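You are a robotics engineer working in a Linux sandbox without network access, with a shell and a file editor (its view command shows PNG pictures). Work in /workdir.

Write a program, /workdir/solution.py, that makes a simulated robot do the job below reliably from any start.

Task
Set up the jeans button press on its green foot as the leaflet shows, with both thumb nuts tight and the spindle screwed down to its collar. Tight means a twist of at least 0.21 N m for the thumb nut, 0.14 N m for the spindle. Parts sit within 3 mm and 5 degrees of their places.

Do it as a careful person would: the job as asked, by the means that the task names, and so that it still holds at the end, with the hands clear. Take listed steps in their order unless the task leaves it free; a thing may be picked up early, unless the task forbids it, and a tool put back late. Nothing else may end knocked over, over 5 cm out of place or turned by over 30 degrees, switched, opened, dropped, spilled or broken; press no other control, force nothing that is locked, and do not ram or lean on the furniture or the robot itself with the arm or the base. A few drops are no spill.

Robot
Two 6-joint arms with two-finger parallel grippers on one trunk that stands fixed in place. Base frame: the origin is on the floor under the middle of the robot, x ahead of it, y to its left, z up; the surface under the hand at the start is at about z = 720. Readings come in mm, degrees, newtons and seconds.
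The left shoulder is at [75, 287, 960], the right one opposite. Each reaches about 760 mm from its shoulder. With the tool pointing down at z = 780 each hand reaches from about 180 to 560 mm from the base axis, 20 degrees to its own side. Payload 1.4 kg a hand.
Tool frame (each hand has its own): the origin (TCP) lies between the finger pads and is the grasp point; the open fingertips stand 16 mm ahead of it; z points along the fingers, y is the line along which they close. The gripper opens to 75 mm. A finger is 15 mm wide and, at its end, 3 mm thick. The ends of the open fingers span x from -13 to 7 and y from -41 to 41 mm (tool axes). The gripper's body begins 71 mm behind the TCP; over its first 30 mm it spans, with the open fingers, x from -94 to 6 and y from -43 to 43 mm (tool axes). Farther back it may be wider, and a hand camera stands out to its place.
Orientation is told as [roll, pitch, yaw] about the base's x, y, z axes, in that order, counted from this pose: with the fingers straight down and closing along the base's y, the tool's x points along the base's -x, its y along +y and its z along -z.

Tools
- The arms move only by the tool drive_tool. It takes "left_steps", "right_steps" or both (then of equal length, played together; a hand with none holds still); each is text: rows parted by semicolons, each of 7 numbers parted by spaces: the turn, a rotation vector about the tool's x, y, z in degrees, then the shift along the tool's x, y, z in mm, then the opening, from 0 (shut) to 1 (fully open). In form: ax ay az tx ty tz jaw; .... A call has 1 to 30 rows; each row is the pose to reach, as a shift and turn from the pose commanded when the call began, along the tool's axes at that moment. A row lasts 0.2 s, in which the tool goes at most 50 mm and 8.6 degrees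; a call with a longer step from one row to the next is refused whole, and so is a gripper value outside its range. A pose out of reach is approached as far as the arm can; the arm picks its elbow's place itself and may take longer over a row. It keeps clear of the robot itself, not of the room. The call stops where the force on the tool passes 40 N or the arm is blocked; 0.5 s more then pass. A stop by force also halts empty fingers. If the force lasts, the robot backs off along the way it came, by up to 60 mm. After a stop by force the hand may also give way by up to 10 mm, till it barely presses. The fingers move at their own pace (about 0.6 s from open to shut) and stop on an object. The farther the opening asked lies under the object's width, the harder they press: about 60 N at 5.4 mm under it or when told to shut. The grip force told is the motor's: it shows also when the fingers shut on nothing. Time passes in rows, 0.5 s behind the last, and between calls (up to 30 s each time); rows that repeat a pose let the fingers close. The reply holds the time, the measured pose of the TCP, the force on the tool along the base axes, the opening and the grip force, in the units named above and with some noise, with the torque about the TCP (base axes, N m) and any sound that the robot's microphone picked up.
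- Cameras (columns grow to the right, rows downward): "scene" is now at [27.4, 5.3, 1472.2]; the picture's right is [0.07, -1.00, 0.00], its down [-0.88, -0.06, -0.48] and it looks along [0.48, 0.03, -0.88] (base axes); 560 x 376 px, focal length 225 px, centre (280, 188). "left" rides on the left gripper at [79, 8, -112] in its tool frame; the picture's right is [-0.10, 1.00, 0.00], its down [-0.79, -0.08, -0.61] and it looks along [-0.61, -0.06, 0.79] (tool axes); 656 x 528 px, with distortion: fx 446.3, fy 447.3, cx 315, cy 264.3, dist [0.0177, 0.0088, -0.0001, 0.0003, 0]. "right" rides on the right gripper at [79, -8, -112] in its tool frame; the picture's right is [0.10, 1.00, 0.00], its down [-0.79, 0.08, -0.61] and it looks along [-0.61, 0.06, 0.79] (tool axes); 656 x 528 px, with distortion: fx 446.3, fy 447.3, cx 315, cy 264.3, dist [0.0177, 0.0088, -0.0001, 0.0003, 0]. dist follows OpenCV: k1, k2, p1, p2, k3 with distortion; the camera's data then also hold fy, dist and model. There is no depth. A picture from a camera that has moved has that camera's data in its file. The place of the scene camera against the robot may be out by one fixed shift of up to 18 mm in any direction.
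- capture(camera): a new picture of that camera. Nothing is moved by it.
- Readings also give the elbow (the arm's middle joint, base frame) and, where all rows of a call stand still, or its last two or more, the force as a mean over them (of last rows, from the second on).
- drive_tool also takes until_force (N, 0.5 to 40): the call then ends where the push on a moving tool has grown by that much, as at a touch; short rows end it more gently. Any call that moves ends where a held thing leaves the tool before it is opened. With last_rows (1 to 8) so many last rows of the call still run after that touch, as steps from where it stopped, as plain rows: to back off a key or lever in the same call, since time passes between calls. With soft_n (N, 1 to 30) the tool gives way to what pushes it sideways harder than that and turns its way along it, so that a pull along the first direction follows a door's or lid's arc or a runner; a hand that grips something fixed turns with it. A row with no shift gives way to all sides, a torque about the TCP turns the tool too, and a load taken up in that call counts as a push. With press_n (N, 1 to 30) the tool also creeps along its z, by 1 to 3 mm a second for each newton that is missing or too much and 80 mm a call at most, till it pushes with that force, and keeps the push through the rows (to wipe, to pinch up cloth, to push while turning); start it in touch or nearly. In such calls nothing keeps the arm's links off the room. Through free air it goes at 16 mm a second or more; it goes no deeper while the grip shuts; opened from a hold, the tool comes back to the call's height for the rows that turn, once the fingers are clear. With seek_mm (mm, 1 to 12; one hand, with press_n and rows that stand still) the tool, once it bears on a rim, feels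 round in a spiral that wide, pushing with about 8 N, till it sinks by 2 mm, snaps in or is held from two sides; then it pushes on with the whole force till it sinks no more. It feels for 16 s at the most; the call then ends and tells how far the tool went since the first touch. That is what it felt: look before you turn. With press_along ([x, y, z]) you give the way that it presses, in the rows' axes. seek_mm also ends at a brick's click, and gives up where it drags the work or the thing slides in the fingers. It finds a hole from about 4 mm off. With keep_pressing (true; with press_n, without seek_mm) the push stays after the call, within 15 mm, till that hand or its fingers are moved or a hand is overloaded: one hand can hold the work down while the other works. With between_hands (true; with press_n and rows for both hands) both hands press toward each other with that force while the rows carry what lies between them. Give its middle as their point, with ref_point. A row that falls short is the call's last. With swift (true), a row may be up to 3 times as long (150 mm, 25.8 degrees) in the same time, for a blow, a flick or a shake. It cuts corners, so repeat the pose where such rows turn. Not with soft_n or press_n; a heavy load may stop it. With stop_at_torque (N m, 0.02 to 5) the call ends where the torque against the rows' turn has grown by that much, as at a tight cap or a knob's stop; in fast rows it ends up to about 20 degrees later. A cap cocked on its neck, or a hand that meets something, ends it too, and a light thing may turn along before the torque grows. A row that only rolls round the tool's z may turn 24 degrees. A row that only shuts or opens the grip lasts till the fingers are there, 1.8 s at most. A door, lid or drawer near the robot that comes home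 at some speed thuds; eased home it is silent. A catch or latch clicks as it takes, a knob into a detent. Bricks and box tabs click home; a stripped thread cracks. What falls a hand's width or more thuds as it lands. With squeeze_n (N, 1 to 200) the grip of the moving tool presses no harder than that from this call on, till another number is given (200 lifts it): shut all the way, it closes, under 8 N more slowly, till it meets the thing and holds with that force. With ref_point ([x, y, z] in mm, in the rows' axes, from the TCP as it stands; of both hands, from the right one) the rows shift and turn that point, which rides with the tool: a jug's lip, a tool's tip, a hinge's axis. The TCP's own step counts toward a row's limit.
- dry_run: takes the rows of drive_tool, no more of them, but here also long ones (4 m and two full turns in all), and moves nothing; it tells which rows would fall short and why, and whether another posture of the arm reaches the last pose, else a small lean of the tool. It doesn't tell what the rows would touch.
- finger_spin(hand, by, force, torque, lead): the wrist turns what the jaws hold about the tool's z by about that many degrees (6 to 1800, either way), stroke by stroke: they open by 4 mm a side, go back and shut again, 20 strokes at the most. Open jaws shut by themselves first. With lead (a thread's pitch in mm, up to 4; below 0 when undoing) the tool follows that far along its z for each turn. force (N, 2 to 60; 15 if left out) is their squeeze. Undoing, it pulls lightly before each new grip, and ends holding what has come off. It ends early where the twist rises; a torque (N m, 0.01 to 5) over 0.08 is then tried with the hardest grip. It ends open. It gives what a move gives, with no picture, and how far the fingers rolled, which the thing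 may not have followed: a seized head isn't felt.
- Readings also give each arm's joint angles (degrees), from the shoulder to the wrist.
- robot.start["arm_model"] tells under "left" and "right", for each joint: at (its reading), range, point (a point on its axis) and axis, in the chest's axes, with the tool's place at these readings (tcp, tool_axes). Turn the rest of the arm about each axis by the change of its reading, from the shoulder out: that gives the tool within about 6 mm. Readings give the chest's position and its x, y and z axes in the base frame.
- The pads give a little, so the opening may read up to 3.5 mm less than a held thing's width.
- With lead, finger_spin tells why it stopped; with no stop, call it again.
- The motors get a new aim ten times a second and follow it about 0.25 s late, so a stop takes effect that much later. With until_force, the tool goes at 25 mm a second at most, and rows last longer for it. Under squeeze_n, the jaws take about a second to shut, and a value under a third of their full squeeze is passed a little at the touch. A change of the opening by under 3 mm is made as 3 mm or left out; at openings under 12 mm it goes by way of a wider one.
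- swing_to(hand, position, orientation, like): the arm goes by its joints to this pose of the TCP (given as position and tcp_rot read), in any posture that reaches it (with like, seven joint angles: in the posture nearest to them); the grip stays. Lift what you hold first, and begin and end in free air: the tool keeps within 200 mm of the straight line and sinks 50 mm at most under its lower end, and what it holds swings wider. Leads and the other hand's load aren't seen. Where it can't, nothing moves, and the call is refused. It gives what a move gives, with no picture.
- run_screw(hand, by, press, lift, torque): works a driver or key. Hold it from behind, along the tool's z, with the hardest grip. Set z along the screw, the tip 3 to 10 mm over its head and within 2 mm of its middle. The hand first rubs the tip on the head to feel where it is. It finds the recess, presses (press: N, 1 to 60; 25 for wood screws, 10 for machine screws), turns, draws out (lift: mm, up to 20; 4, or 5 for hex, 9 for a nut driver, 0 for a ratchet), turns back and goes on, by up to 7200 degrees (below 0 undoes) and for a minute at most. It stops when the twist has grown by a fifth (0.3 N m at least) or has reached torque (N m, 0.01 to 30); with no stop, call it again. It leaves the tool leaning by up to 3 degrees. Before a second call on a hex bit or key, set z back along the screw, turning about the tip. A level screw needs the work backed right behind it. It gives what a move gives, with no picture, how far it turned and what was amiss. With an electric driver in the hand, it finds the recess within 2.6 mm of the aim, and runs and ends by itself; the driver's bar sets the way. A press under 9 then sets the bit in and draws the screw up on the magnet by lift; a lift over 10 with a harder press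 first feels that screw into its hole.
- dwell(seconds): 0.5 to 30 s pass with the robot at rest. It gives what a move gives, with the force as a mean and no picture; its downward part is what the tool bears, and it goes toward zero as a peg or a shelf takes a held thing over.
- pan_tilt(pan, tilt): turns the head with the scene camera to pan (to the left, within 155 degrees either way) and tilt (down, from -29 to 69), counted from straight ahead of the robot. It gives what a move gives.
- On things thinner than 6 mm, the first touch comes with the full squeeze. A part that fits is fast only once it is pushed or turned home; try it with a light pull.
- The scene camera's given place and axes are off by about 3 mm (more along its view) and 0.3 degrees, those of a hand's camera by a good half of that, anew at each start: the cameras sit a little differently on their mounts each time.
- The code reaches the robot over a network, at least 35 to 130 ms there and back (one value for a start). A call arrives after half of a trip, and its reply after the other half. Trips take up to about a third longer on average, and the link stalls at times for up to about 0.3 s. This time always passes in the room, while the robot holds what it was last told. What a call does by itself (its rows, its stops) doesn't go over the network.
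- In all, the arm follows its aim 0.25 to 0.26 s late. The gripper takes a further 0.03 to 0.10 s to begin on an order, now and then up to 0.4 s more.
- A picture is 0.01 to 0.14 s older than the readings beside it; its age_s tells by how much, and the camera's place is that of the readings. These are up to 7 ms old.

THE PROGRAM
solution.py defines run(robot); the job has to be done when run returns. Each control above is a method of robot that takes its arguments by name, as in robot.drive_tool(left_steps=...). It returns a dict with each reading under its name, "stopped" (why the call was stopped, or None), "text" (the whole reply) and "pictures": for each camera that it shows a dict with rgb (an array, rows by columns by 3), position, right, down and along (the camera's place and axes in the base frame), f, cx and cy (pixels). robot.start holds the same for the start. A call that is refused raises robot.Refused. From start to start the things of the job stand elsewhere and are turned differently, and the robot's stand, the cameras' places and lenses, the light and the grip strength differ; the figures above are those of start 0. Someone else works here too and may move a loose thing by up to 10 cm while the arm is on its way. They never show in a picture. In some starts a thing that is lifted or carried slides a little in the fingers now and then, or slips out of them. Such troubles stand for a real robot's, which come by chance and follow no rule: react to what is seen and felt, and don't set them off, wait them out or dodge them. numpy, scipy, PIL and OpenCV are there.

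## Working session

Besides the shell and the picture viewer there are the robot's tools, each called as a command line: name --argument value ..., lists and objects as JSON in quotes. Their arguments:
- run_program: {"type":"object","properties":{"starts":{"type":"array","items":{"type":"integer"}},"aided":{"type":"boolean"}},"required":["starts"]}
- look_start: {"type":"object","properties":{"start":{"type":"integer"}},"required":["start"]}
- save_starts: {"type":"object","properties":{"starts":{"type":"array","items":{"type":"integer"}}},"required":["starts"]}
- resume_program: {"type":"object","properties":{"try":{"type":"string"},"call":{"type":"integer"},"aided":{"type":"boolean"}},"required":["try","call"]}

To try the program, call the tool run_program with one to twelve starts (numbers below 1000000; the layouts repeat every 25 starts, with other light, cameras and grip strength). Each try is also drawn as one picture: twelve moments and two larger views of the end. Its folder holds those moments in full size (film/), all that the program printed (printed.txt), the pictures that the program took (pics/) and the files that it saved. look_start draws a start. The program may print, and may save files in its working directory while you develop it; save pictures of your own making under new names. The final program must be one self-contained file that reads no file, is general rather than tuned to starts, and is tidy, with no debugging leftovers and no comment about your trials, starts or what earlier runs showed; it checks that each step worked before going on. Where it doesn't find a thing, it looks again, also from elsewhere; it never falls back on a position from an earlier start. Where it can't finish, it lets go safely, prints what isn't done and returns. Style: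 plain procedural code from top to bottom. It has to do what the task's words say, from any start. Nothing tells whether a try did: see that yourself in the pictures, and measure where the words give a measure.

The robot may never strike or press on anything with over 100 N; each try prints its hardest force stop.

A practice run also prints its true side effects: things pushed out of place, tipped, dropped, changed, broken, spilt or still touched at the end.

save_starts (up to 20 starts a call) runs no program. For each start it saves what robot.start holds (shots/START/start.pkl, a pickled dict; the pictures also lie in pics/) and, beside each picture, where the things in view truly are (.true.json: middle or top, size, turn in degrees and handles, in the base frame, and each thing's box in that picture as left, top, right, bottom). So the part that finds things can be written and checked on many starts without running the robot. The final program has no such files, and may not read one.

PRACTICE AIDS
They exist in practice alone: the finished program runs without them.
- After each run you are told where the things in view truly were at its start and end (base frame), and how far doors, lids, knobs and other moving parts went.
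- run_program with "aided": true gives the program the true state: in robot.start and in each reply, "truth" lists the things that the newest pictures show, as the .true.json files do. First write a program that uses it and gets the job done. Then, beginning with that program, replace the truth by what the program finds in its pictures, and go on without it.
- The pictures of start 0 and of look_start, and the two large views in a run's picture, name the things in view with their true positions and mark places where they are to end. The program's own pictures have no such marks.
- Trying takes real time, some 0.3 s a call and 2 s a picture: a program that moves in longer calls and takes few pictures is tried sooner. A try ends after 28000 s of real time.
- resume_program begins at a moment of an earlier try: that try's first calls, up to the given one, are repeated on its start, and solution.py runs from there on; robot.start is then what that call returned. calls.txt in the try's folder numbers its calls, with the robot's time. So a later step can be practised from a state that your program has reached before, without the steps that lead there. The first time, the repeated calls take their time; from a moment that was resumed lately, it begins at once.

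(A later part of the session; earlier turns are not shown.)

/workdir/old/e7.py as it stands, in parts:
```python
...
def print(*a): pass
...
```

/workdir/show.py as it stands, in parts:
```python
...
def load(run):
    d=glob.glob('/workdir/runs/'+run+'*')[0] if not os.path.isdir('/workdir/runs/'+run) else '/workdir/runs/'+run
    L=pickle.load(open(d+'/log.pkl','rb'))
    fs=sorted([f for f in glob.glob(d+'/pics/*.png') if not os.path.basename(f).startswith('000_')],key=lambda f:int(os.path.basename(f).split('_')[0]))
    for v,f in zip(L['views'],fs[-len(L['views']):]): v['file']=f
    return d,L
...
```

```bash
cd /workdir && grep -E "STOP|SOUND|seen|blocked|plan|gripped" runs/028_start0/printed.txt | cut -c1-190; python3 - <<'E'
from show import *
np.set_printoptions(precision=1,suppress=True,linewidth=220)
d,L=load('028')
for t in L['trace'][-4:]: print(t['call'],t['tool'][:3,3],t['gap'],t['grip'],t['F'],t['stopped'],t['text'][:200])
E
python3 show.py 028 423 430
```

```text
[47 73] plan {'ease': 0.26, 'name': 'die', 'hand': 'right', 'tilt': 20, 'yaw': 34.0, 'seat_yaw': 90.87}
[59 90]   gripped 26.5 59.1 [ 0.7 -0.4  0.   0.4  0.1  0.3]
[75 110]   blocked at 11.7 behind 5.1 [-0.2  0.7] [-3.4, -2.4, 1.7]
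[81 116]   blocked at 12.11 behind 6.27 [1.3 1.2] [-0.3, 0.3, 4.0]
[93 130]   blocked at 10.81 behind 4.58 [ 0.6 -0.6] [-2.0, -0.9, 2.6]
[101 140]   blocked at 11.79 behind 5.84 [0.  1.8] [0.9, 0.0, 4.2]
[109 150]   blocked at 11.99 behind 5.63 [1.4 0.4] [-2.9, -1.6, 2.1]
[120 162]   blocked at 12.65 behind 6.45 [1.5 2.4] [-1.6, -1.3, 4.4]
[138 185]   blocked at -4.12 behind 4.88 [-1.1 -0.1] [-1.1, -1.3, 3.2]
[145 190]   seen die 0.28 32 [ 0.  -0.2  0.3  0.6 -0.3 -0. ] TRUE [([417.0, 50.0, 742.0], -30.0, 0)]
[147 195] plan {'ease': 0.87, 'name': 'sleeve', 'hand': 'left', 'tilt': 30, 'yaw': 340.0, 'seat_yaw': 320.87}
[157 212]   gripped 25.2 12.2 [-0.2 -0.1  0.5 -0.3 -0.1  0. ]
[202 262]   blocked at -2.03 behind 6.97 [ 0.6 -0.3] [-1.5, 1.3, 6.6]
[209 267]   seen sleeve 0.61 91 [-0.3 -0.4 -0.5  1.  -0.7 -0. ] TRUE [([417.0, -2.0, 760.0], 8.0, 0)]
[211 271] plan {'ease': 0.87, 'name': 'sleeve', 'hand': 'left', 'tilt': 30, 'yaw': 350.0, 'seat_yaw': 330.87}
[222 289]   gripped 25.2 16.0 [ 1.   1.2  0.1  0.2 -0.3  0.3]
[259 328]   blocked at -1.77 behind 7.23 [ 0.2 -0.1] [-3.6, 1.4, 10.6]
[266 333]   seen sleeve 0.61 91 [-0.4 -0.3 -0.4  1.  -0.5 -0. ] TRUE [([417.0, 102.0, 760.0], -82.0, 0)]
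[268 337] plan {'ease': 0.75, 'name': 'plate', 'hand': 'left', 'tilt': 10, 'yaw': 282.0, 'seat_yaw': 270.87}
[279 359]   gripped 31.6 60.2 [ 0.7 -0.5 -1.   0.2 -0.1 -0.2]
[305 393]   blocked at 32.9 behind 6.15 [ 0.6 -0.7] [0.8, -1.6, 0.4]
[316 406]   blocked at 32.62 behind 5.66 [ 0.8 -0.4] [0.3, -0.9, 1.4]
[323 414]   blocked at 32.82 behind 5.75 [3.1 0. ] [1.3, -0.9, 1.4]
[338 431]   blocked at -1.16 behind 7.84 [0.8 0. ] [4.1, -2.6, 1.4]
[345 436]   seen plate 0.75 120 [-0.7  0.7 -0.6  0.8  0.3 -0.2] TRUE [([416.0, 50.0, 779.0], 90.0, 0)]
[347 440] plan {'ease': 0.55, 'name': 'bridge', 'hand': 'left', 'tilt': 10, 'yaw': 288.0, 'seat_yaw': 270.87}
[357 454]   gripped 32.0 59.8 [ 0.4 -0.3  0.8 -0.3  0.1  0.7]
[370 470]   blocked at 29.39 behind 7.96 [-0.4 -0.3] [4.0, -5.0, 3.6]
[387 492]   blocked at 29.24 behind 7.65 [-1.  1.] [3.8, -3.9, 2.5]
[407 515]   blocked at -1.09 behind 7.91 [1.3 1. ] [0.6, -0.1, 2.7]
[414 521]   seen bridge 0.61 158 [ 1.1  0.1  0.8 -0.1  0.1 -0.3] TRUE [([417.0, 50.0, 825.0], 90.0, 0)]
[416 526] plan {'ease': 0.99, 'name': 'nut', 'hand': 'right', 'tilt': 15, 'yaw': 0.0, 'seat_yaw': 141.14}
[427 543]   gripped 26.9 27.4 [ 1.1  0.7  1.  -0.2  0.   0.5]
    plan = take(name, seat, 0)
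    pick_up(plan, place, attempt)
    in_hand(look(hand), plan, 2)
425 [ 359.5 -262.3  741. ] 45.7 0.1 [0.6, -0.2, 2.0] None right joints allow a turn about the tool's z of: [110.0, -130.0]
426 [ 359.9 -262.6  740.5] 45.7 0.0 [-0.4, 1.0, 3.3] None right joints allow a turn about the tool's z of: [110.0, -130.0]
427 [ 359.8 -262.3  740.5] 26.9 27.4 [-1.0, 0.0, 2.2] None right joints allow a turn about the tool's z of: [110.0, -130.0]
428 [ 360.8 -263.   762.9] 27.4 0.0 [-0.2, 0.3, -3.7] None right joints allow a turn about the tool's z of: [110.0, -130.0]
```

View /workdir/v/a.png

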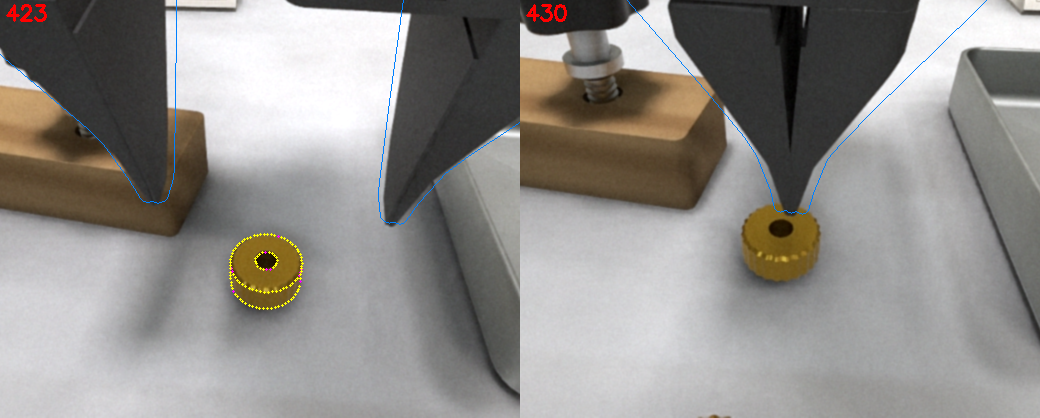

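```bash
cd /workdir; wc -l src/*.py; cat build.py
```

```text
  147 src/a_base.py
   66 src/b_models.py
  268 src/c_vision.py
   68 src/d_survey.py
   90 src/e_calib.py
  176 src/f_motion.py
  191 src/g_plan.py
  102 src/h_find.py
  117 src/i_take.py
  153 src/j_put.py
   54 src/k_screw.py
   35 src/l_run.py
   46 src/z_debug.py
 1513 total
import glob,sys,re,pickle,zlib,base64
def source(final=False,extra=(),saved=''):
    fs=sorted(glob.glob('/workdir/src/[a-y]_*.py')); t=''.join(open(f).read() for f in fs)
    if final: t=''.join(l for l in t.splitlines(True) if not l.rstrip().endswith('#D'))
    else: t+=open('/workdir/src/z_debug.py').read()+saved+''.join(open(e).read() for e in extra)
    return t
if __name__=='__main__':
    final='final' in sys.argv; saved=''
    for a in sys.argv[1:]:
        if a.startswith('at='):
            run,call=a[3:].split(':'); d=(glob.glob('/workdir/runs/'+run)+sorted(glob.glob('/workdir/runs/'+run+'*')))[0]; L=pickle.load(open(d+'/log.pkl','rb'))
            S=L.get('snaps',{}).get(int(call)); S=pickle.loads(S) if S else L['state']
            S['surroundings']=[m.clip(0,255).astype('uint8') for m in L['state']['surroundings']]
            saved='\nSAVED=(%s,%r)\n'%(call,base64.b64encode(zlib.compress(pickle.dumps(S))))
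    t=source(final,[a for a in sys.argv[1:] if a.endswith('.py')],saved)
    open('/workdir/solution.py','w').write(t); open('/workdir/dev.py','w').write(source()); compile(t,'s','exec'); print(len(t.splitlines()),'lines')
```

```bash
cd /workdir; cat src/a_base.py src/b_models.py src/c_vision.py
```

```text
"""Sets up the jeans button press in the leaflet's order.

The head camera finds the parts. Each hand camera is calibrated on the fixed foot and then
measures the parts on the table, in the fingers and on the press by fitting their edges.
Lengths are in mm, angles in degrees, poses are 4 x 4 matrices.
"""
import cv2
import numpy as np
from scipy.spatial.transform import Rotation

TABLE = 720.0
SIDE = {'left': 1, 'right': -1}
STATE = {}


class Trouble(Exception):
    """A step has not worked."""


# ---------------------------------------------------------------- poses

def turn(vector):
    return Rotation.from_rotvec(vector, degrees=True).as_matrix()


def about(axis, angle):
    c, s = np.cos(np.radians(angle)), np.sin(np.radians(angle))
    i, j = (axis + 1) % 3, (axis + 2) % 3
    R = np.eye(3)
    R[i, i], R[i, j], R[j, i], R[j, j] = c, -s, s, c
    return R


def pose(R, p):
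    T = np.eye(4)
    T[:3, :3], T[:3, 3] = R, p
    return T


def flat(x=0.0, y=0.0, z=0.0, yaw=0.0):
    return pose(about(2, yaw), [x, y, z])


def inv(T):
    return pose(T[:3, :3].T, -T[:3, :3].T @ T[:3, 3])


def apply(T, points):
    return np.asarray(points, float) @ T[:3, :3].T + T[:3, 3]


def twist(x):
    return pose(turn(x[3:]), x[:3])


def untwist(T):
    return np.r_[T[:3, 3], Rotation.from_matrix(T[:3, :3]).as_rotvec(degrees=True)]


def yaw_of(T):
    return np.degrees(np.arctan2(-T[0, 1], T[1, 1]))


def lean_of(T):
    return np.degrees(np.arccos(np.clip(T[2, 2], -1, 1)))


def wrap(angle, period=360):
    return (angle + period / 2) % period - period / 2


def apart(A, B):
    return np.hypot(*(A[:2, 3] - B[:2, 3]))


# ---------------------------------------------------------------- the arms

DOWN = np.diag([-1.0, 1.0, -1.0])
WRIST_TO_TCP = np.array([44.0, 0.0, 166.3])
UPPER_ARM = 264.0
FOREARM = np.array([245.0, 0.0, 60.0])
WRIST_LINK = 74.0
JOINT_LOW = np.array([-140, -60, 24, -80, -80, -112])
JOINT_HIGH = np.array([140, 110, 168, 80, 80, 112])
HAND_BALLS = np.array([(-21, 0, -10, 53), (-41, 0, -73, 78), (89, 0, -122, 21)], float)   # middle and radius


def arm_base(hand):
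    return np.array([60.0, 300.0 * SIDE[hand], 960.0])


def heading(hand, point):
    way = point[:2] - arm_base(hand)[:2]
    return np.degrees(np.arctan2(way[1], way[0]))


def aim(yaw, tilt):
    """The tool's axes with the fingers pointing down and leaning by tilt toward yaw."""
    return about(2, yaw) @ about(1, -tilt) @ DOWN


def chain(hand, q):
    """The tool's pose, and each joint's axis and a point on it."""
    R1 = about(2, q[0])
    shoulder = arm_base(hand) + R1 @ [20, 0, 0]
    elbow = shoulder + R1 @ about(1, q[1]) @ [0, 0, UPPER_ARM]
    knuckle = elbow + R1 @ about(1, q[1] + q[2] - 90) @ FOREARM
    R4 = R1 @ about(1, q[1] + q[2] + q[3] - 180)
    wrist = knuckle - R4[:, 2] * WRIST_LINK
    R5 = R4 @ about(0, q[4])
    R = R5 @ about(2, q[5]) @ DOWN
    axes = np.array([R1[:, 2], R1[:, 1], R1[:, 1], R1[:, 1], R4[:, 0], R5[:, 2]])
    points = np.array([arm_base(hand), shoulder, elbow, knuckle, wrist, wrist])
    return pose(R, wrist + R @ WRIST_TO_TCP), axes, points


def joints(hand, T):
    """The joint angles for a tool pose, elbow up. Out of reach, the elbow is straight."""
    wrist = T[:3, 3] - T[:3, :3] @ WRIST_TO_TCP - arm_base(hand)
    q0 = np.degrees(np.arctan2(wrist[1], wrist[0]))
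    M = about(2, -q0) @ T[:3, :3] @ DOWN
    pitch = np.arctan2(M[0, 2], M[2, 2])
    out = np.hypot(wrist[0], wrist[1]) + WRIST_LINK * np.sin(pitch) - 20
    up = wrist[2] + WRIST_LINK * np.cos(pitch)
    length = np.linalg.norm(FOREARM)
    bend = np.arccos(np.clip((out ** 2 + up ** 2 - UPPER_ARM ** 2 - length ** 2) / (2 * UPPER_ARM * length), -1, 1))
    q1 = np.arctan2(out, up) - np.arctan2(length * np.sin(bend), UPPER_ARM + length * np.cos(bend))
    q2 = bend + np.arctan2(FOREARM[2], FOREARM[0])
    roll = np.arcsin(np.clip(-M[1, 2], -1, 1))
    return np.r_[q0, np.degrees([q1, q2, pitch + np.pi - q1 - q2, roll, np.arctan2(M[1, 0], M[1, 1])])]


def off_body(hand, T):
    """How far the hand stays from the robot's platform, mast and shoulder at this true tool pose."""
    read = chain(hand, joints(hand, T) - STATE['errors'][OFFSETS[hand]])[0]
    x, y, z = apply(read, HAND_BALLS[:, :3]).T
    platform = np.linalg.norm(np.maximum([x - 155, np.abs(y) - 420, z - 856], 0), axis=0)
    shoulder = np.linalg.norm(np.maximum([np.hypot(x - 63, np.abs(y) - 300) - 47, z - 1018], 0), axis=0)
    return (np.min([platform, shoulder, np.hypot(x, y) - 70], axis=0) - HAND_BALLS[:, 3]).min()


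def room(hand, T):
    """What the arm has to spare at this true tool pose: degrees in its tightest joint, or mm to the robot's body."""
    q = joints(hand, T) - STATE['errors'][OFFSETS[hand]]
    if joints(hand, T)[2] < 15:
        return -20.0
    return min((q - JOINT_LOW).min(), (JOINT_HIGH - q).min(), off_body(hand, T) - 6)

# ---------------------------------------------------------------- shapes of the parts

def prism(x, half_x, half_y, radius, z0, z1, colour, kind='solid', lobes=0.0):
    """An upright prism with rounded corners. Its kind is 'solid', 'hole' or 'cover' (edges unused)."""
    core = np.array([half_x - radius, half_y - radius], float)
    count = int(np.clip(round(radius * 1.1), 2, 18))
    bow = (np.arange(count) + 0.5) / count * np.pi / 2
    bow = np.c_[np.cos(bow), np.sin(bow)]
    rim, out = [], []
    for quarter in range(4):
        a, b = core if quarter % 2 == 0 else core[::-1]
        n = int(round(b / 1.6))
        side = np.c_[np.full(n, a + radius), ((np.arange(n) + 0.5) / max(n, 1) * 2 - 1) * b]
        R = about(2, 90 * quarter)[:2, :2]
        rim.append(np.r_[side, [a, b] + radius * bow] @ R.T)
        out.append(np.r_[np.tile([1.0, 0.0], (n, 1)), bow] @ R.T)
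    rim, out = np.vstack(rim), np.vstack(out)
    if lobes:
        rim = rim - out * lobes * (1 - np.cos(6 * np.arctan2(rim[:, 1:], rim[:, :1]))) / 2
        out = (np.roll(rim, -1, 0) - np.roll(rim, 1, 0))[:, ::-1] * [1, -1]
        out /= np.linalg.norm(out, axis=1, keepdims=True)
    return dict(at=np.array([x, 0.0]), core=core, radius=radius, z=(z0, z1), colour=colour, kind=kind,
                rim=rim + [x, 0], out=out, lobes=lobes)


def rod(x, radius, z0, z1, colour, kind='solid', lobes=0.0):
    return prism(x, radius, radius, radius, z0, z1, colour, kind, lobes)


def moved(model, x, z, yaw=0):
    """The model shifted, with its lobes turned by yaw."""
    R = about(2, yaw)[:2, :2]
    model = [dict(p, rim=p['rim'] @ R.T, out=p['out'] @ R.T) if p['lobes'] else p for p in model]
    return [dict(p, at=p['at'] + [x, 0], rim=p['rim'] + [x, 0], z=(p['z'][0] + z, p['z'][1] + z)) for p in model]


POST_X, FOOT_TOP, POST_TOP, STUD_TOP = 52.0, 22.0, 92.0, 120.0
DIE_X, SPINDLE_X, BLOCK_TOP, COLLAR_Z, REST_TOP = -45.0, 40.0, 36.0, 49.0, 22.0
MODELS = {
    'foot': [prism(0, 79.8, 39.85, 8.1, 0.6, 21.7, 'green'), prism(0, 103.6, 15.6, 2, 0.6, 6.3, 'green'),
             rod(0, 9.4, 0, 21.7, 'black', 'hole')]
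            + [rod(s * POST_X, 6.95, 21.7, 91.2, 'steel') for s in (-1, 1)]
            + [rod(s * POST_X, 3.9, 91.2, 119.6, 'steel') for s in (-1, 1)],
    'die': [rod(0, 13.8, 0.3, 13.4, 'black'), rod(0, 7.9, -13, 0, 'black')],
    'sleeve': [rod(0, 12.8, 0.3, 35.8, 'red'), rod(0, 7.5, 0, 35.8, 'black', 'hole')],
    'plate': [prism(0, 67.85, 15.85, 5.9, 0.3, 13.8, 'steel'), rod(0, 9, -12, 0, 'black', 'cover')]
             + [rod(s * POST_X, 8.5, 0, 14, 'steel', 'hole') for s in (-1, 1)],
    'bridge': [prism(0, 67.9, 15.9, 6.3, 0.3, 18, 'green'), rod(0, 13.8, 18, 25.6, 'brass'),
               rod(0, 6.3, 0, 25.6, 'black', 'hole')] + [rod(s * POST_X, 4.6, 0, 18, 'black', 'hole') for s in (-1, 1)],
    'nut': [rod(0, 13.55, 5.5, 15.6, 'brass'), rod(0, 10, 0, 5.5, 'brass', 'cover'), rod(0, 4.15, 0, 15.9, 'black', 'hole')],
    'spindle': [rod(0, 5.9, -45, 0, 'steel'), rod(0, 10.85, 0, 5, 'steel'), rod(0, 6.9, 5, 22.5, 'steel'),
                rod(0, 24.35, 22.5, 37.6, 'black', lobes=4.1)],
    'block': [prism(0, 84.8, 24.8, 3.9, 0.5, 35.7, 'wood')],
    'rest': [prism(0, 59.8, 24.8, 1, 0.3, 5.2, 'wood')] + [prism(s * 30, 5.8, 22.6, 1, 5.2, 21.8, 'wood') for s in (-1, 1)],
}
POST = moved(MODELS['foot'][4::2], -POST_X, 0)
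MODELS['block with spindle'] = MODELS['block'] + moved(MODELS['spindle'], SPINDLE_X, COLLAR_Z, 30)
MODELS['full block'] = MODELS['block with spindle'] + moved(MODELS['die'][:1], DIE_X, BLOCK_TOP)
MODELS['plate on rest'] = MODELS['rest'] + moved(MODELS['plate'], 0, REST_TOP)

# Top and side colours, in a picture where the table is 170.
PAINT = {'green': ((58, 104, 76), (40, 76, 54)), 'red': ((140, 42, 42), (112, 26, 26)),
         'brass': ((185, 138, 50), (135, 98, 36)), 'wood': ((165, 122, 78), (122, 86, 52)),
         'steel': ((108, 108, 110), (100, 100, 100)), 'black': ((56, 56, 58), (36, 36, 38))}


# ---------------------------------------------------------------- pictures

FINGER_FRONT = np.array([(7, 0, -70), (7, 0, 12), (4, 0, 16), (4, 3, 16), (7, 3.5, 12), (7, 4.7, 2),
                         (7, 8, -15), (7, 11, -22), (7, 18, -36), (7, 36, -70)], float)
FINGER_PAD = np.array([(7, 0, -70), (7, 0, 12), (4, 0, 16), (-4, 0, 16), (-7, 0, 13.5), (-22.5, 0, -5),
                       (-76, 0, -70)], float)
FACES = np.r_[[(np.cos(a), np.sin(a), 0) for a in np.arange(24) * np.pi / 12], [(0, 0, 1), (0, 0, -1)]]
FAR_RIM, NEAR_RIM, BOTTOM_RIM, OUTLINE, HOLE_RIM = range(5)
EDGE_WEIGHT = np.array([1, 0.6, 0.7, 1, 0.8])


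def ramp(x, zero, one):
    return np.clip((x - zero) / (one - zero), 0, 1)


def camera_pose(picture):
    U, _, V = np.linalg.svd(np.array([picture['right'], picture['down'], picture['along']]).T)
    return pose(U @ V, picture['position'])


def prepare(picture):
    """A view: the picture balanced on the table's white, its colour maps and its lens."""
    rgb = cv2.GaussianBlur(picture['rgb'].astype(np.float32), (0, 0), 0.7)
    pixels = rgb[::4, ::4].reshape(-1, 3)
    top = pixels.max(1)
    pale = (pixels.min(1) > 0.7 * top) & (top > 70) & (top < 250)
    white = np.median(pixels[pale], 0) if pale.sum() > 200 else np.full(3, 170.0)
    rgb = rgb * (170 / white).astype(np.float32)
    r, g, b = cv2.split(cv2.GaussianBlur(rgb, (0, 0), 0.6))
    level = np.maximum(np.maximum(r, g), b) + 10
    warm = ramp((r - b) / level, 0.18, 0.35) * ramp(g / (r + 1), 0.42, 0.55)
    tint = dict(green=ramp((g - np.maximum(r, 0.85 * b)) / level, 0.07, 0.25), brass=warm, wood=warm,
                red=ramp((r - 1.6 * np.maximum(g, b)) / level, 0.1, 0.35), dark=ramp(level, 200, 20),
                black=ramp(level, 110, 70) * ramp(np.abs(r - g) + np.abs(g - b), 30, 15))
    tint['steel'] = 1 - np.clip(tint['green'] + tint['red'] + warm, 0, 1)
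    return dict(rgb=rgb, tint=tint, hidden=np.zeros(r.shape, np.uint8), camera=camera_pose(picture),
                f=np.array([picture['f'], picture.get('fy', picture['f'])]),
                centre=np.array([picture['cx'], picture['cy']]), dist=np.array(picture.get('dist', np.zeros(5)), float))


def project(view, points):
    """Pixels of points given in the camera's frame."""
    x = points[:, :2] / np.maximum(points[:, 2:], 5)
    r2 = np.minimum((x * x).sum(1, keepdims=True), 2)
    k1, k2, p1, p2, k3 = view['dist']
    x = x * (1 + r2 * (k1 + r2 * (k2 + r2 * k3))) + 2 * x[:, :1] * x[:, 1:] * [p1, p2] + (r2 + 2 * x * x) * [p2, p1]
    return x * view['f'] + view['centre']


def onto_level(view, pixel, z):
    """Where the ray through a pixel meets the height z."""
    x = np.asarray(pixel, float)
    guess = (x - view['centre']) / view['f']
    for _ in range(3):
        guess = guess + (x - project(view, np.array([[*guess * 100, 100]]))[0]) / view['f']
    ray, eye = view['camera'][:3, :3] @ [*guess, 1], view['camera'][:3, 3]
    return eye + ray * (z - eye[2]) / min(ray[2], -0.05)


def fill(image, pixels, value=1):
    cv2.fillPoly(image, [np.round(np.clip(pixels, -5000, 5000) * 16).astype(np.int32)], value, shift=4)


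def finger_mask(view, mount, gap):
    """The part of a hand camera's picture that the gripper covers."""
    mask = np.zeros_like(view['hidden'])
    for side in (-1, 1):
        for face in (FINGER_FRONT, FINGER_PAD):
            fill(mask, project(view, apply(inv(mount), (face + [0, gap / 2, 0]) * [1, side, 1])))
    a, b = project(view, apply(inv(mount), [(-35, -60, -48), (-35, 60, -48)]))
    way = (b - a) / np.linalg.norm(b - a) * 1000
    fill(mask, np.array([a - way, b + way, b + way + [0, 2000], a - way + [0, 2000]]))
    return mask


def outlines(view, model, T):
    """For each prism from the lowest up: itself, the pixels of its top rim and those of its outline."""
    for p in sorted(model, key=lambda p: (p['z'][1], p['kind'] == 'hole')):
        low, top = (project(view, apply(T, np.c_[p['rim'], np.full(len(p['rim']), z)])) for z in p['z'])
        both = top if p['kind'] == 'hole' else np.r_[low, top]
        yield p, top, cv2.convexHull(both.astype(np.float32))[:, 0]


def silhouette(view, model, place):
    mask = np.zeros_like(view['hidden'])
    for _, _, outline in outlines(view, model, inv(view['camera']) @ place):
        fill(mask, outline)
    return mask


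def grown(mask, pixels):
    return cv2.dilate(mask, cv2.getStructuringElement(cv2.MORPH_ELLIPSE, (2 * pixels + 1, 2 * pixels + 1)))


def features(rgb):
    """Colour and darkness, all zero on the bare table."""
    r, g, b = cv2.split(rgb)
    total = r + g + b + 45
    return cv2.merge([3 * (r - g) / total, 2 * (g - b) / total, 0.7 * np.clip(1 - total / 555, 0, 1)])


def search(view, model, place, span, yaws=(0,), shrink=2):
    """Slides a painted model over the picture. Returns the best likeness (1 is perfect) and that place."""
    best = (0.0, place)
    if 'features' not in view:
        seen = (view['hidden'] == 0).astype(np.float32)
        view['features'] = np.dstack([features(view['rgb']) * seen[..., None], seen])
    height, width = view['hidden'].shape
    for yaw in yaws:
        turned = place @ flat(yaw=yaw)
        T = inv(view['camera']) @ turned
        shapes = list(outlines(view, model, T))
        pixels = np.vstack([outline for _, _, outline in shapes])
        band = 3 * shrink
        low = np.maximum(np.floor(pixels.min(0)) - band, -span).astype(int)
        size = (np.minimum(pixels.max(0) + band, [width + span, height + span]) - low).astype(int) // shrink + 1
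        if T[2, 3] < 40 or size.min() < 4:
            continue
        canvas = np.full((3 * size[1], 3 * size[0], 4), (170, 170, 170, 0), np.float32)
        for p, top, outline in shapes:
            for face, colour in zip((outline, top), PAINT[p['colour']][::-1]):
                fill(canvas, (face - low + 0.5) * 3 / shrink - 0.5, (*colour, 1))
        canvas = cv2.GaussianBlur(cv2.resize(canvas, tuple(size), interpolation=cv2.INTER_AREA), (0, 0), 1.0 / shrink)
        wanted = features(canvas[..., :3].copy())
        near = grown((canvas[..., 3] > 0.3).astype(np.uint8), 3).astype(np.float32)
        steps = span // shrink
        corner = np.float32([[1, 0, steps * shrink - low[0]], [0, 1, steps * shrink - low[1]]])
        patch = cv2.warpAffine(view['features'], corner, tuple((size + 2 * steps) * shrink))
        patch = cv2.resize(patch, tuple(size + 2 * steps), interpolation=cv2.INTER_AREA)
        there, energy = patch[..., :3].copy(), (wanted ** 2).sum(2)
        likeness = 2 * cv2.matchTemplate(there, wanted, cv2.TM_CCORR) / (
            cv2.matchTemplate((there ** 2).sum(2), near, cv2.TM_CCORR)
            + cv2.matchTemplate(0.15 + 0.85 * patch[..., 3], energy, cv2.TM_CCORR) + 1e-3)
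        row, column = np.unravel_index(likeness.argmax(), likeness.shape)
        if likeness[row, column] > best[0]:
            middle = apply(turned, [0, 0, np.mean(model[0]['z'])])
            pixel = project(view, apply(inv(view['camera']), [middle]))[0] + (np.array([column, row]) - steps) * shrink
            best = (float(likeness[row, column]), flat(*(onto_level(view, pixel, middle[2]) - middle)) @ turned)
    return best


def edges(model, eye):
    """Points on the edges that show from eye, with their tangents, outward ways, prisms and roles."""
    found = []

    def add(points, tangent, outward, index, role):
        n = len(points)
        found.append(np.c_[points, np.broadcast_to(tangent, (n, 3)), np.broadcast_to(outward, (n, 3)),
                           np.full(n, index), np.broadcast_to(role, n)])

    for index, p in enumerate(model):
        z0, z1 = p['z']
        rim = np.c_[p['rim'], np.full(len(p['rim']), z1)]
        out = np.c_[p['out'], np.zeros(len(rim))]
        along = np.cross([0, 0, 1], out)
        facing = ((eye - rim) * out).sum(1) > 0
        if p['kind'] == 'hole':
            add(rim, along, -out, index, HOLE_RIM)
        if p['kind'] != 'solid':
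            continue
        add(rim, along, out, index, np.where(facing, NEAR_RIM, FAR_RIM))
        add(rim[facing] - [0, 0, z1 - z0], along[facing], out[facing], index, BOTTOM_RIM)
        middle = p['at'] - eye[:2]
        if p['lobes'] or np.linalg.norm(np.maximum(np.abs(middle) - p['core'], 0)) < p['radius'] + 1:
            continue
        corners = middle + p['core'] * [(1, 1), (-1, 1), (-1, -1), (1, -1)]
        ahead = np.arctan2(middle[1], middle[0])
        bearing = wrap(np.arctan2(corners[:, 1], corners[:, 0]) - ahead, 2 * np.pi)
        half = np.arcsin(np.minimum(p['radius'] / np.hypot(*corners.T), 1))
        count = max(2, int((z1 - z0) / 2))
        heights = z0 + (z1 - z0) * (np.arange(count) + 0.5) / count
        for side in (-1, 1):
            k = np.argmax(side * bearing + half)
            angle = ahead + bearing[k] + side * (half[k] + np.pi / 2)
            way = np.array([np.cos(angle), np.sin(angle), 0])
            line = np.c_[np.tile(eye[:2] + corners[k] + p['radius'] * way[:2], (count, 1)), heights]
            add(line, [0, 0, 1], way, index, OUTLINE)
    found = np.vstack(found)
    start, way = found[:, :3] @ FACES.T, (eye - found[:, :3]) @ FACES.T
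    way[np.abs(way) < 1e-9] = 1e-9
    shows = np.ones(len(found), bool)
    for index, p in enumerate(model):
        if p['kind'] != 'hole':
            sides = FACES[:24, :2] @ p['at'] + np.abs(FACES[:24, :2]) @ p['core'] + p['radius']
            t = (np.r_[sides, p['z'][1] - 0.2, -p['z'][0] - 0.2] - start) / way
            misses = np.where(way < 0, t, 0).max(1).clip(0) >= np.where(way > 0, t, 1).min(1)
            shows &= misses | (found[:, 9] == index)
    found = found[shows]
    return found[:, :3], found[:, 3:6], found[:, 6:9], found[:, 9].astype(int), found[:, 10].astype(int)


def sample(image, pixels):
    return cv2.remap(image, pixels.astype(np.float32), None, cv2.INTER_LINEAR, borderMode=cv2.BORDER_REPLICATE)


def match_edges(view, model, T, reach, hidden):
    """Looks across each edge of the model for the picture's edge, up to reach pixels away."""
    points, tangents, outward, index, role = edges(model, inv(T)[:3, 3])
    pixels = project(view, apply(T, points))
    shows = ((pixels > 4) & (pixels < np.array(hidden.shape[::-1]) - 5)).all(1)
    shows[shows] = hidden[tuple(np.round(pixels[shows, ::-1]).astype(int).T)] == 0
    if shows.sum() < 8:
        return None
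    points, tangents, outward, index, role, pixels = (a[shows] for a in (points, tangents, outward, index, role, pixels))
    along = project(view, apply(T, points + 0.2 * tangents)) - pixels
    along /= np.linalg.norm(along, axis=1, keepdims=True) + 1e-9
    normal = np.c_[-along[:, 1], along[:, 0]]
    normal[((project(view, apply(T, points + 0.2 * outward)) - pixels) * normal).sum(1) < 0] *= -1
    steps = np.arange(-2 * reach - 6, 2 * reach + 7) * 0.5
    grid = pixels[:, None] + steps[None, :, None] * normal[:, None]
    profile = sum(sample(view['rgb'], grid + k * along[:, None]) for k in (-1.2, 0, 1.2)) / 3
    slope = np.linalg.norm(profile[:, 7:-5] - profile[:, 5:-7], axis=2)
    contrast = slope / ((profile[:, 7:-5] + profile[:, 5:-7]).mean(2) / 2 + 30)
    likely = np.ones_like(slope)
    for i in np.unique(index):
        p, mine = model[i], index == i
        dark_hole = p['kind'] == 'hole' and p['colour'] == 'black'
        tint = sample(view['tint']['dark' if dark_hole else p['colour']], grid[mine])
        inside, outside = tint[:, 1:-11], tint[:, 11:-1]
        if dark_hole:
            likely[mine] = np.clip(0.15 + 4 * (outside - inside), 0.1, 1)
        elif p['colour'] == 'steel':
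            likely[mine] = np.clip(0.6 + inside - outside, 0.1, 1)
        else:
            likely[mine] = np.where(role[mine, None] == NEAR_RIM, 0.7 * np.minimum(inside, outside),
                                    np.clip(1.75 * inside - 1.5 * outside, 0, 1))
    peak = np.zeros_like(slope, bool)
    peak[:, 1:-1] = (slope[:, 1:-1] >= slope[:, :-2]) & (slope[:, 1:-1] > slope[:, 2:])
    steps = steps[6:-6]
    score = peak * likely * contrast / (contrast + 0.12) * np.exp(-0.5 * (steps / (0.8 * reach)) ** 2)
    score *= sample(hidden, grid[:, 6:-6]) == 0
    rows, best = np.arange(len(score)), score.argmax(1).clip(1, len(steps) - 2)
    before, at, after = (slope[rows, best + k] for k in (-1, 0, 1))
    shift = steps[best] + 0.25 * np.clip((before - after) / np.minimum(before - 2 * at + after, -1e-6), -1, 1)
    weight = np.where(score[rows, best] > 0.08, np.minimum(score[rows, best] / 0.5, 1), 0) * EDGE_WEIGHT[role]
    return dict(points=points, normal=normal, pixels=pixels + shift[:, None] * normal, weight=weight, index=index)


def edge_errors(view, T, match):
    """How far each matched edge lies from the model's, and how that changes with the model's pose."""
    points = apply(T, match['points'])
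    scaled = match['normal'] * view['f']
    z = points[:, 2:]
    slope = np.c_[scaled / z, -(scaled * points[:, :2]).sum(1, keepdims=True) / z ** 2] @ T[:3, :3]
    errors = ((match['pixels'] - project(view, points)) * match['normal']).sum(1)
    return errors, np.c_[slope, np.radians(np.cross(match['points'], slope))]


def fit(view, model, expected, sigma, start=None, reaches=(10, 6, 4, 3, 2), hidden=None):
    """The place at which the model's edges lie on the picture's. Sigma tells how sure the expected place is."""
    hidden = view['hidden'] if hidden is None else hidden
    prior = np.diag(1 / np.square(np.array(sigma, float)))
    T0 = inv(view['camera']) @ expected
    T = T0 if start is None else inv(view['camera']) @ start
    for reach in reaches:
        match = match_edges(view, model, T, reach, hidden)
        if match is None:
            return dict(place=expected, good=0, share=0.0)
        for scale in (0.6, 0.35, 0.25):
            errors, J = edge_errors(view, T, match)
            weight = match['weight'] / (1 + (errors / max(scale * reach, 0.5)) ** 2) ** 2 / max(1, 0.1 * reach ** 2)
            info = J.T @ (J * weight[:, None])
            T = T @ twist(np.linalg.solve(info + prior, J.T @ (weight * errors) - prior @ untwist(inv(T0) @ T)))
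    good = (np.abs(edge_errors(view, T, match)[0]) < 1) & (match['weight'] > 0)
    view.setdefault('drawn', []).append((T, match, good))  #D
    return dict(place=view['camera'] @ T, info=info, good=int(good.sum()), share=good.mean())
```

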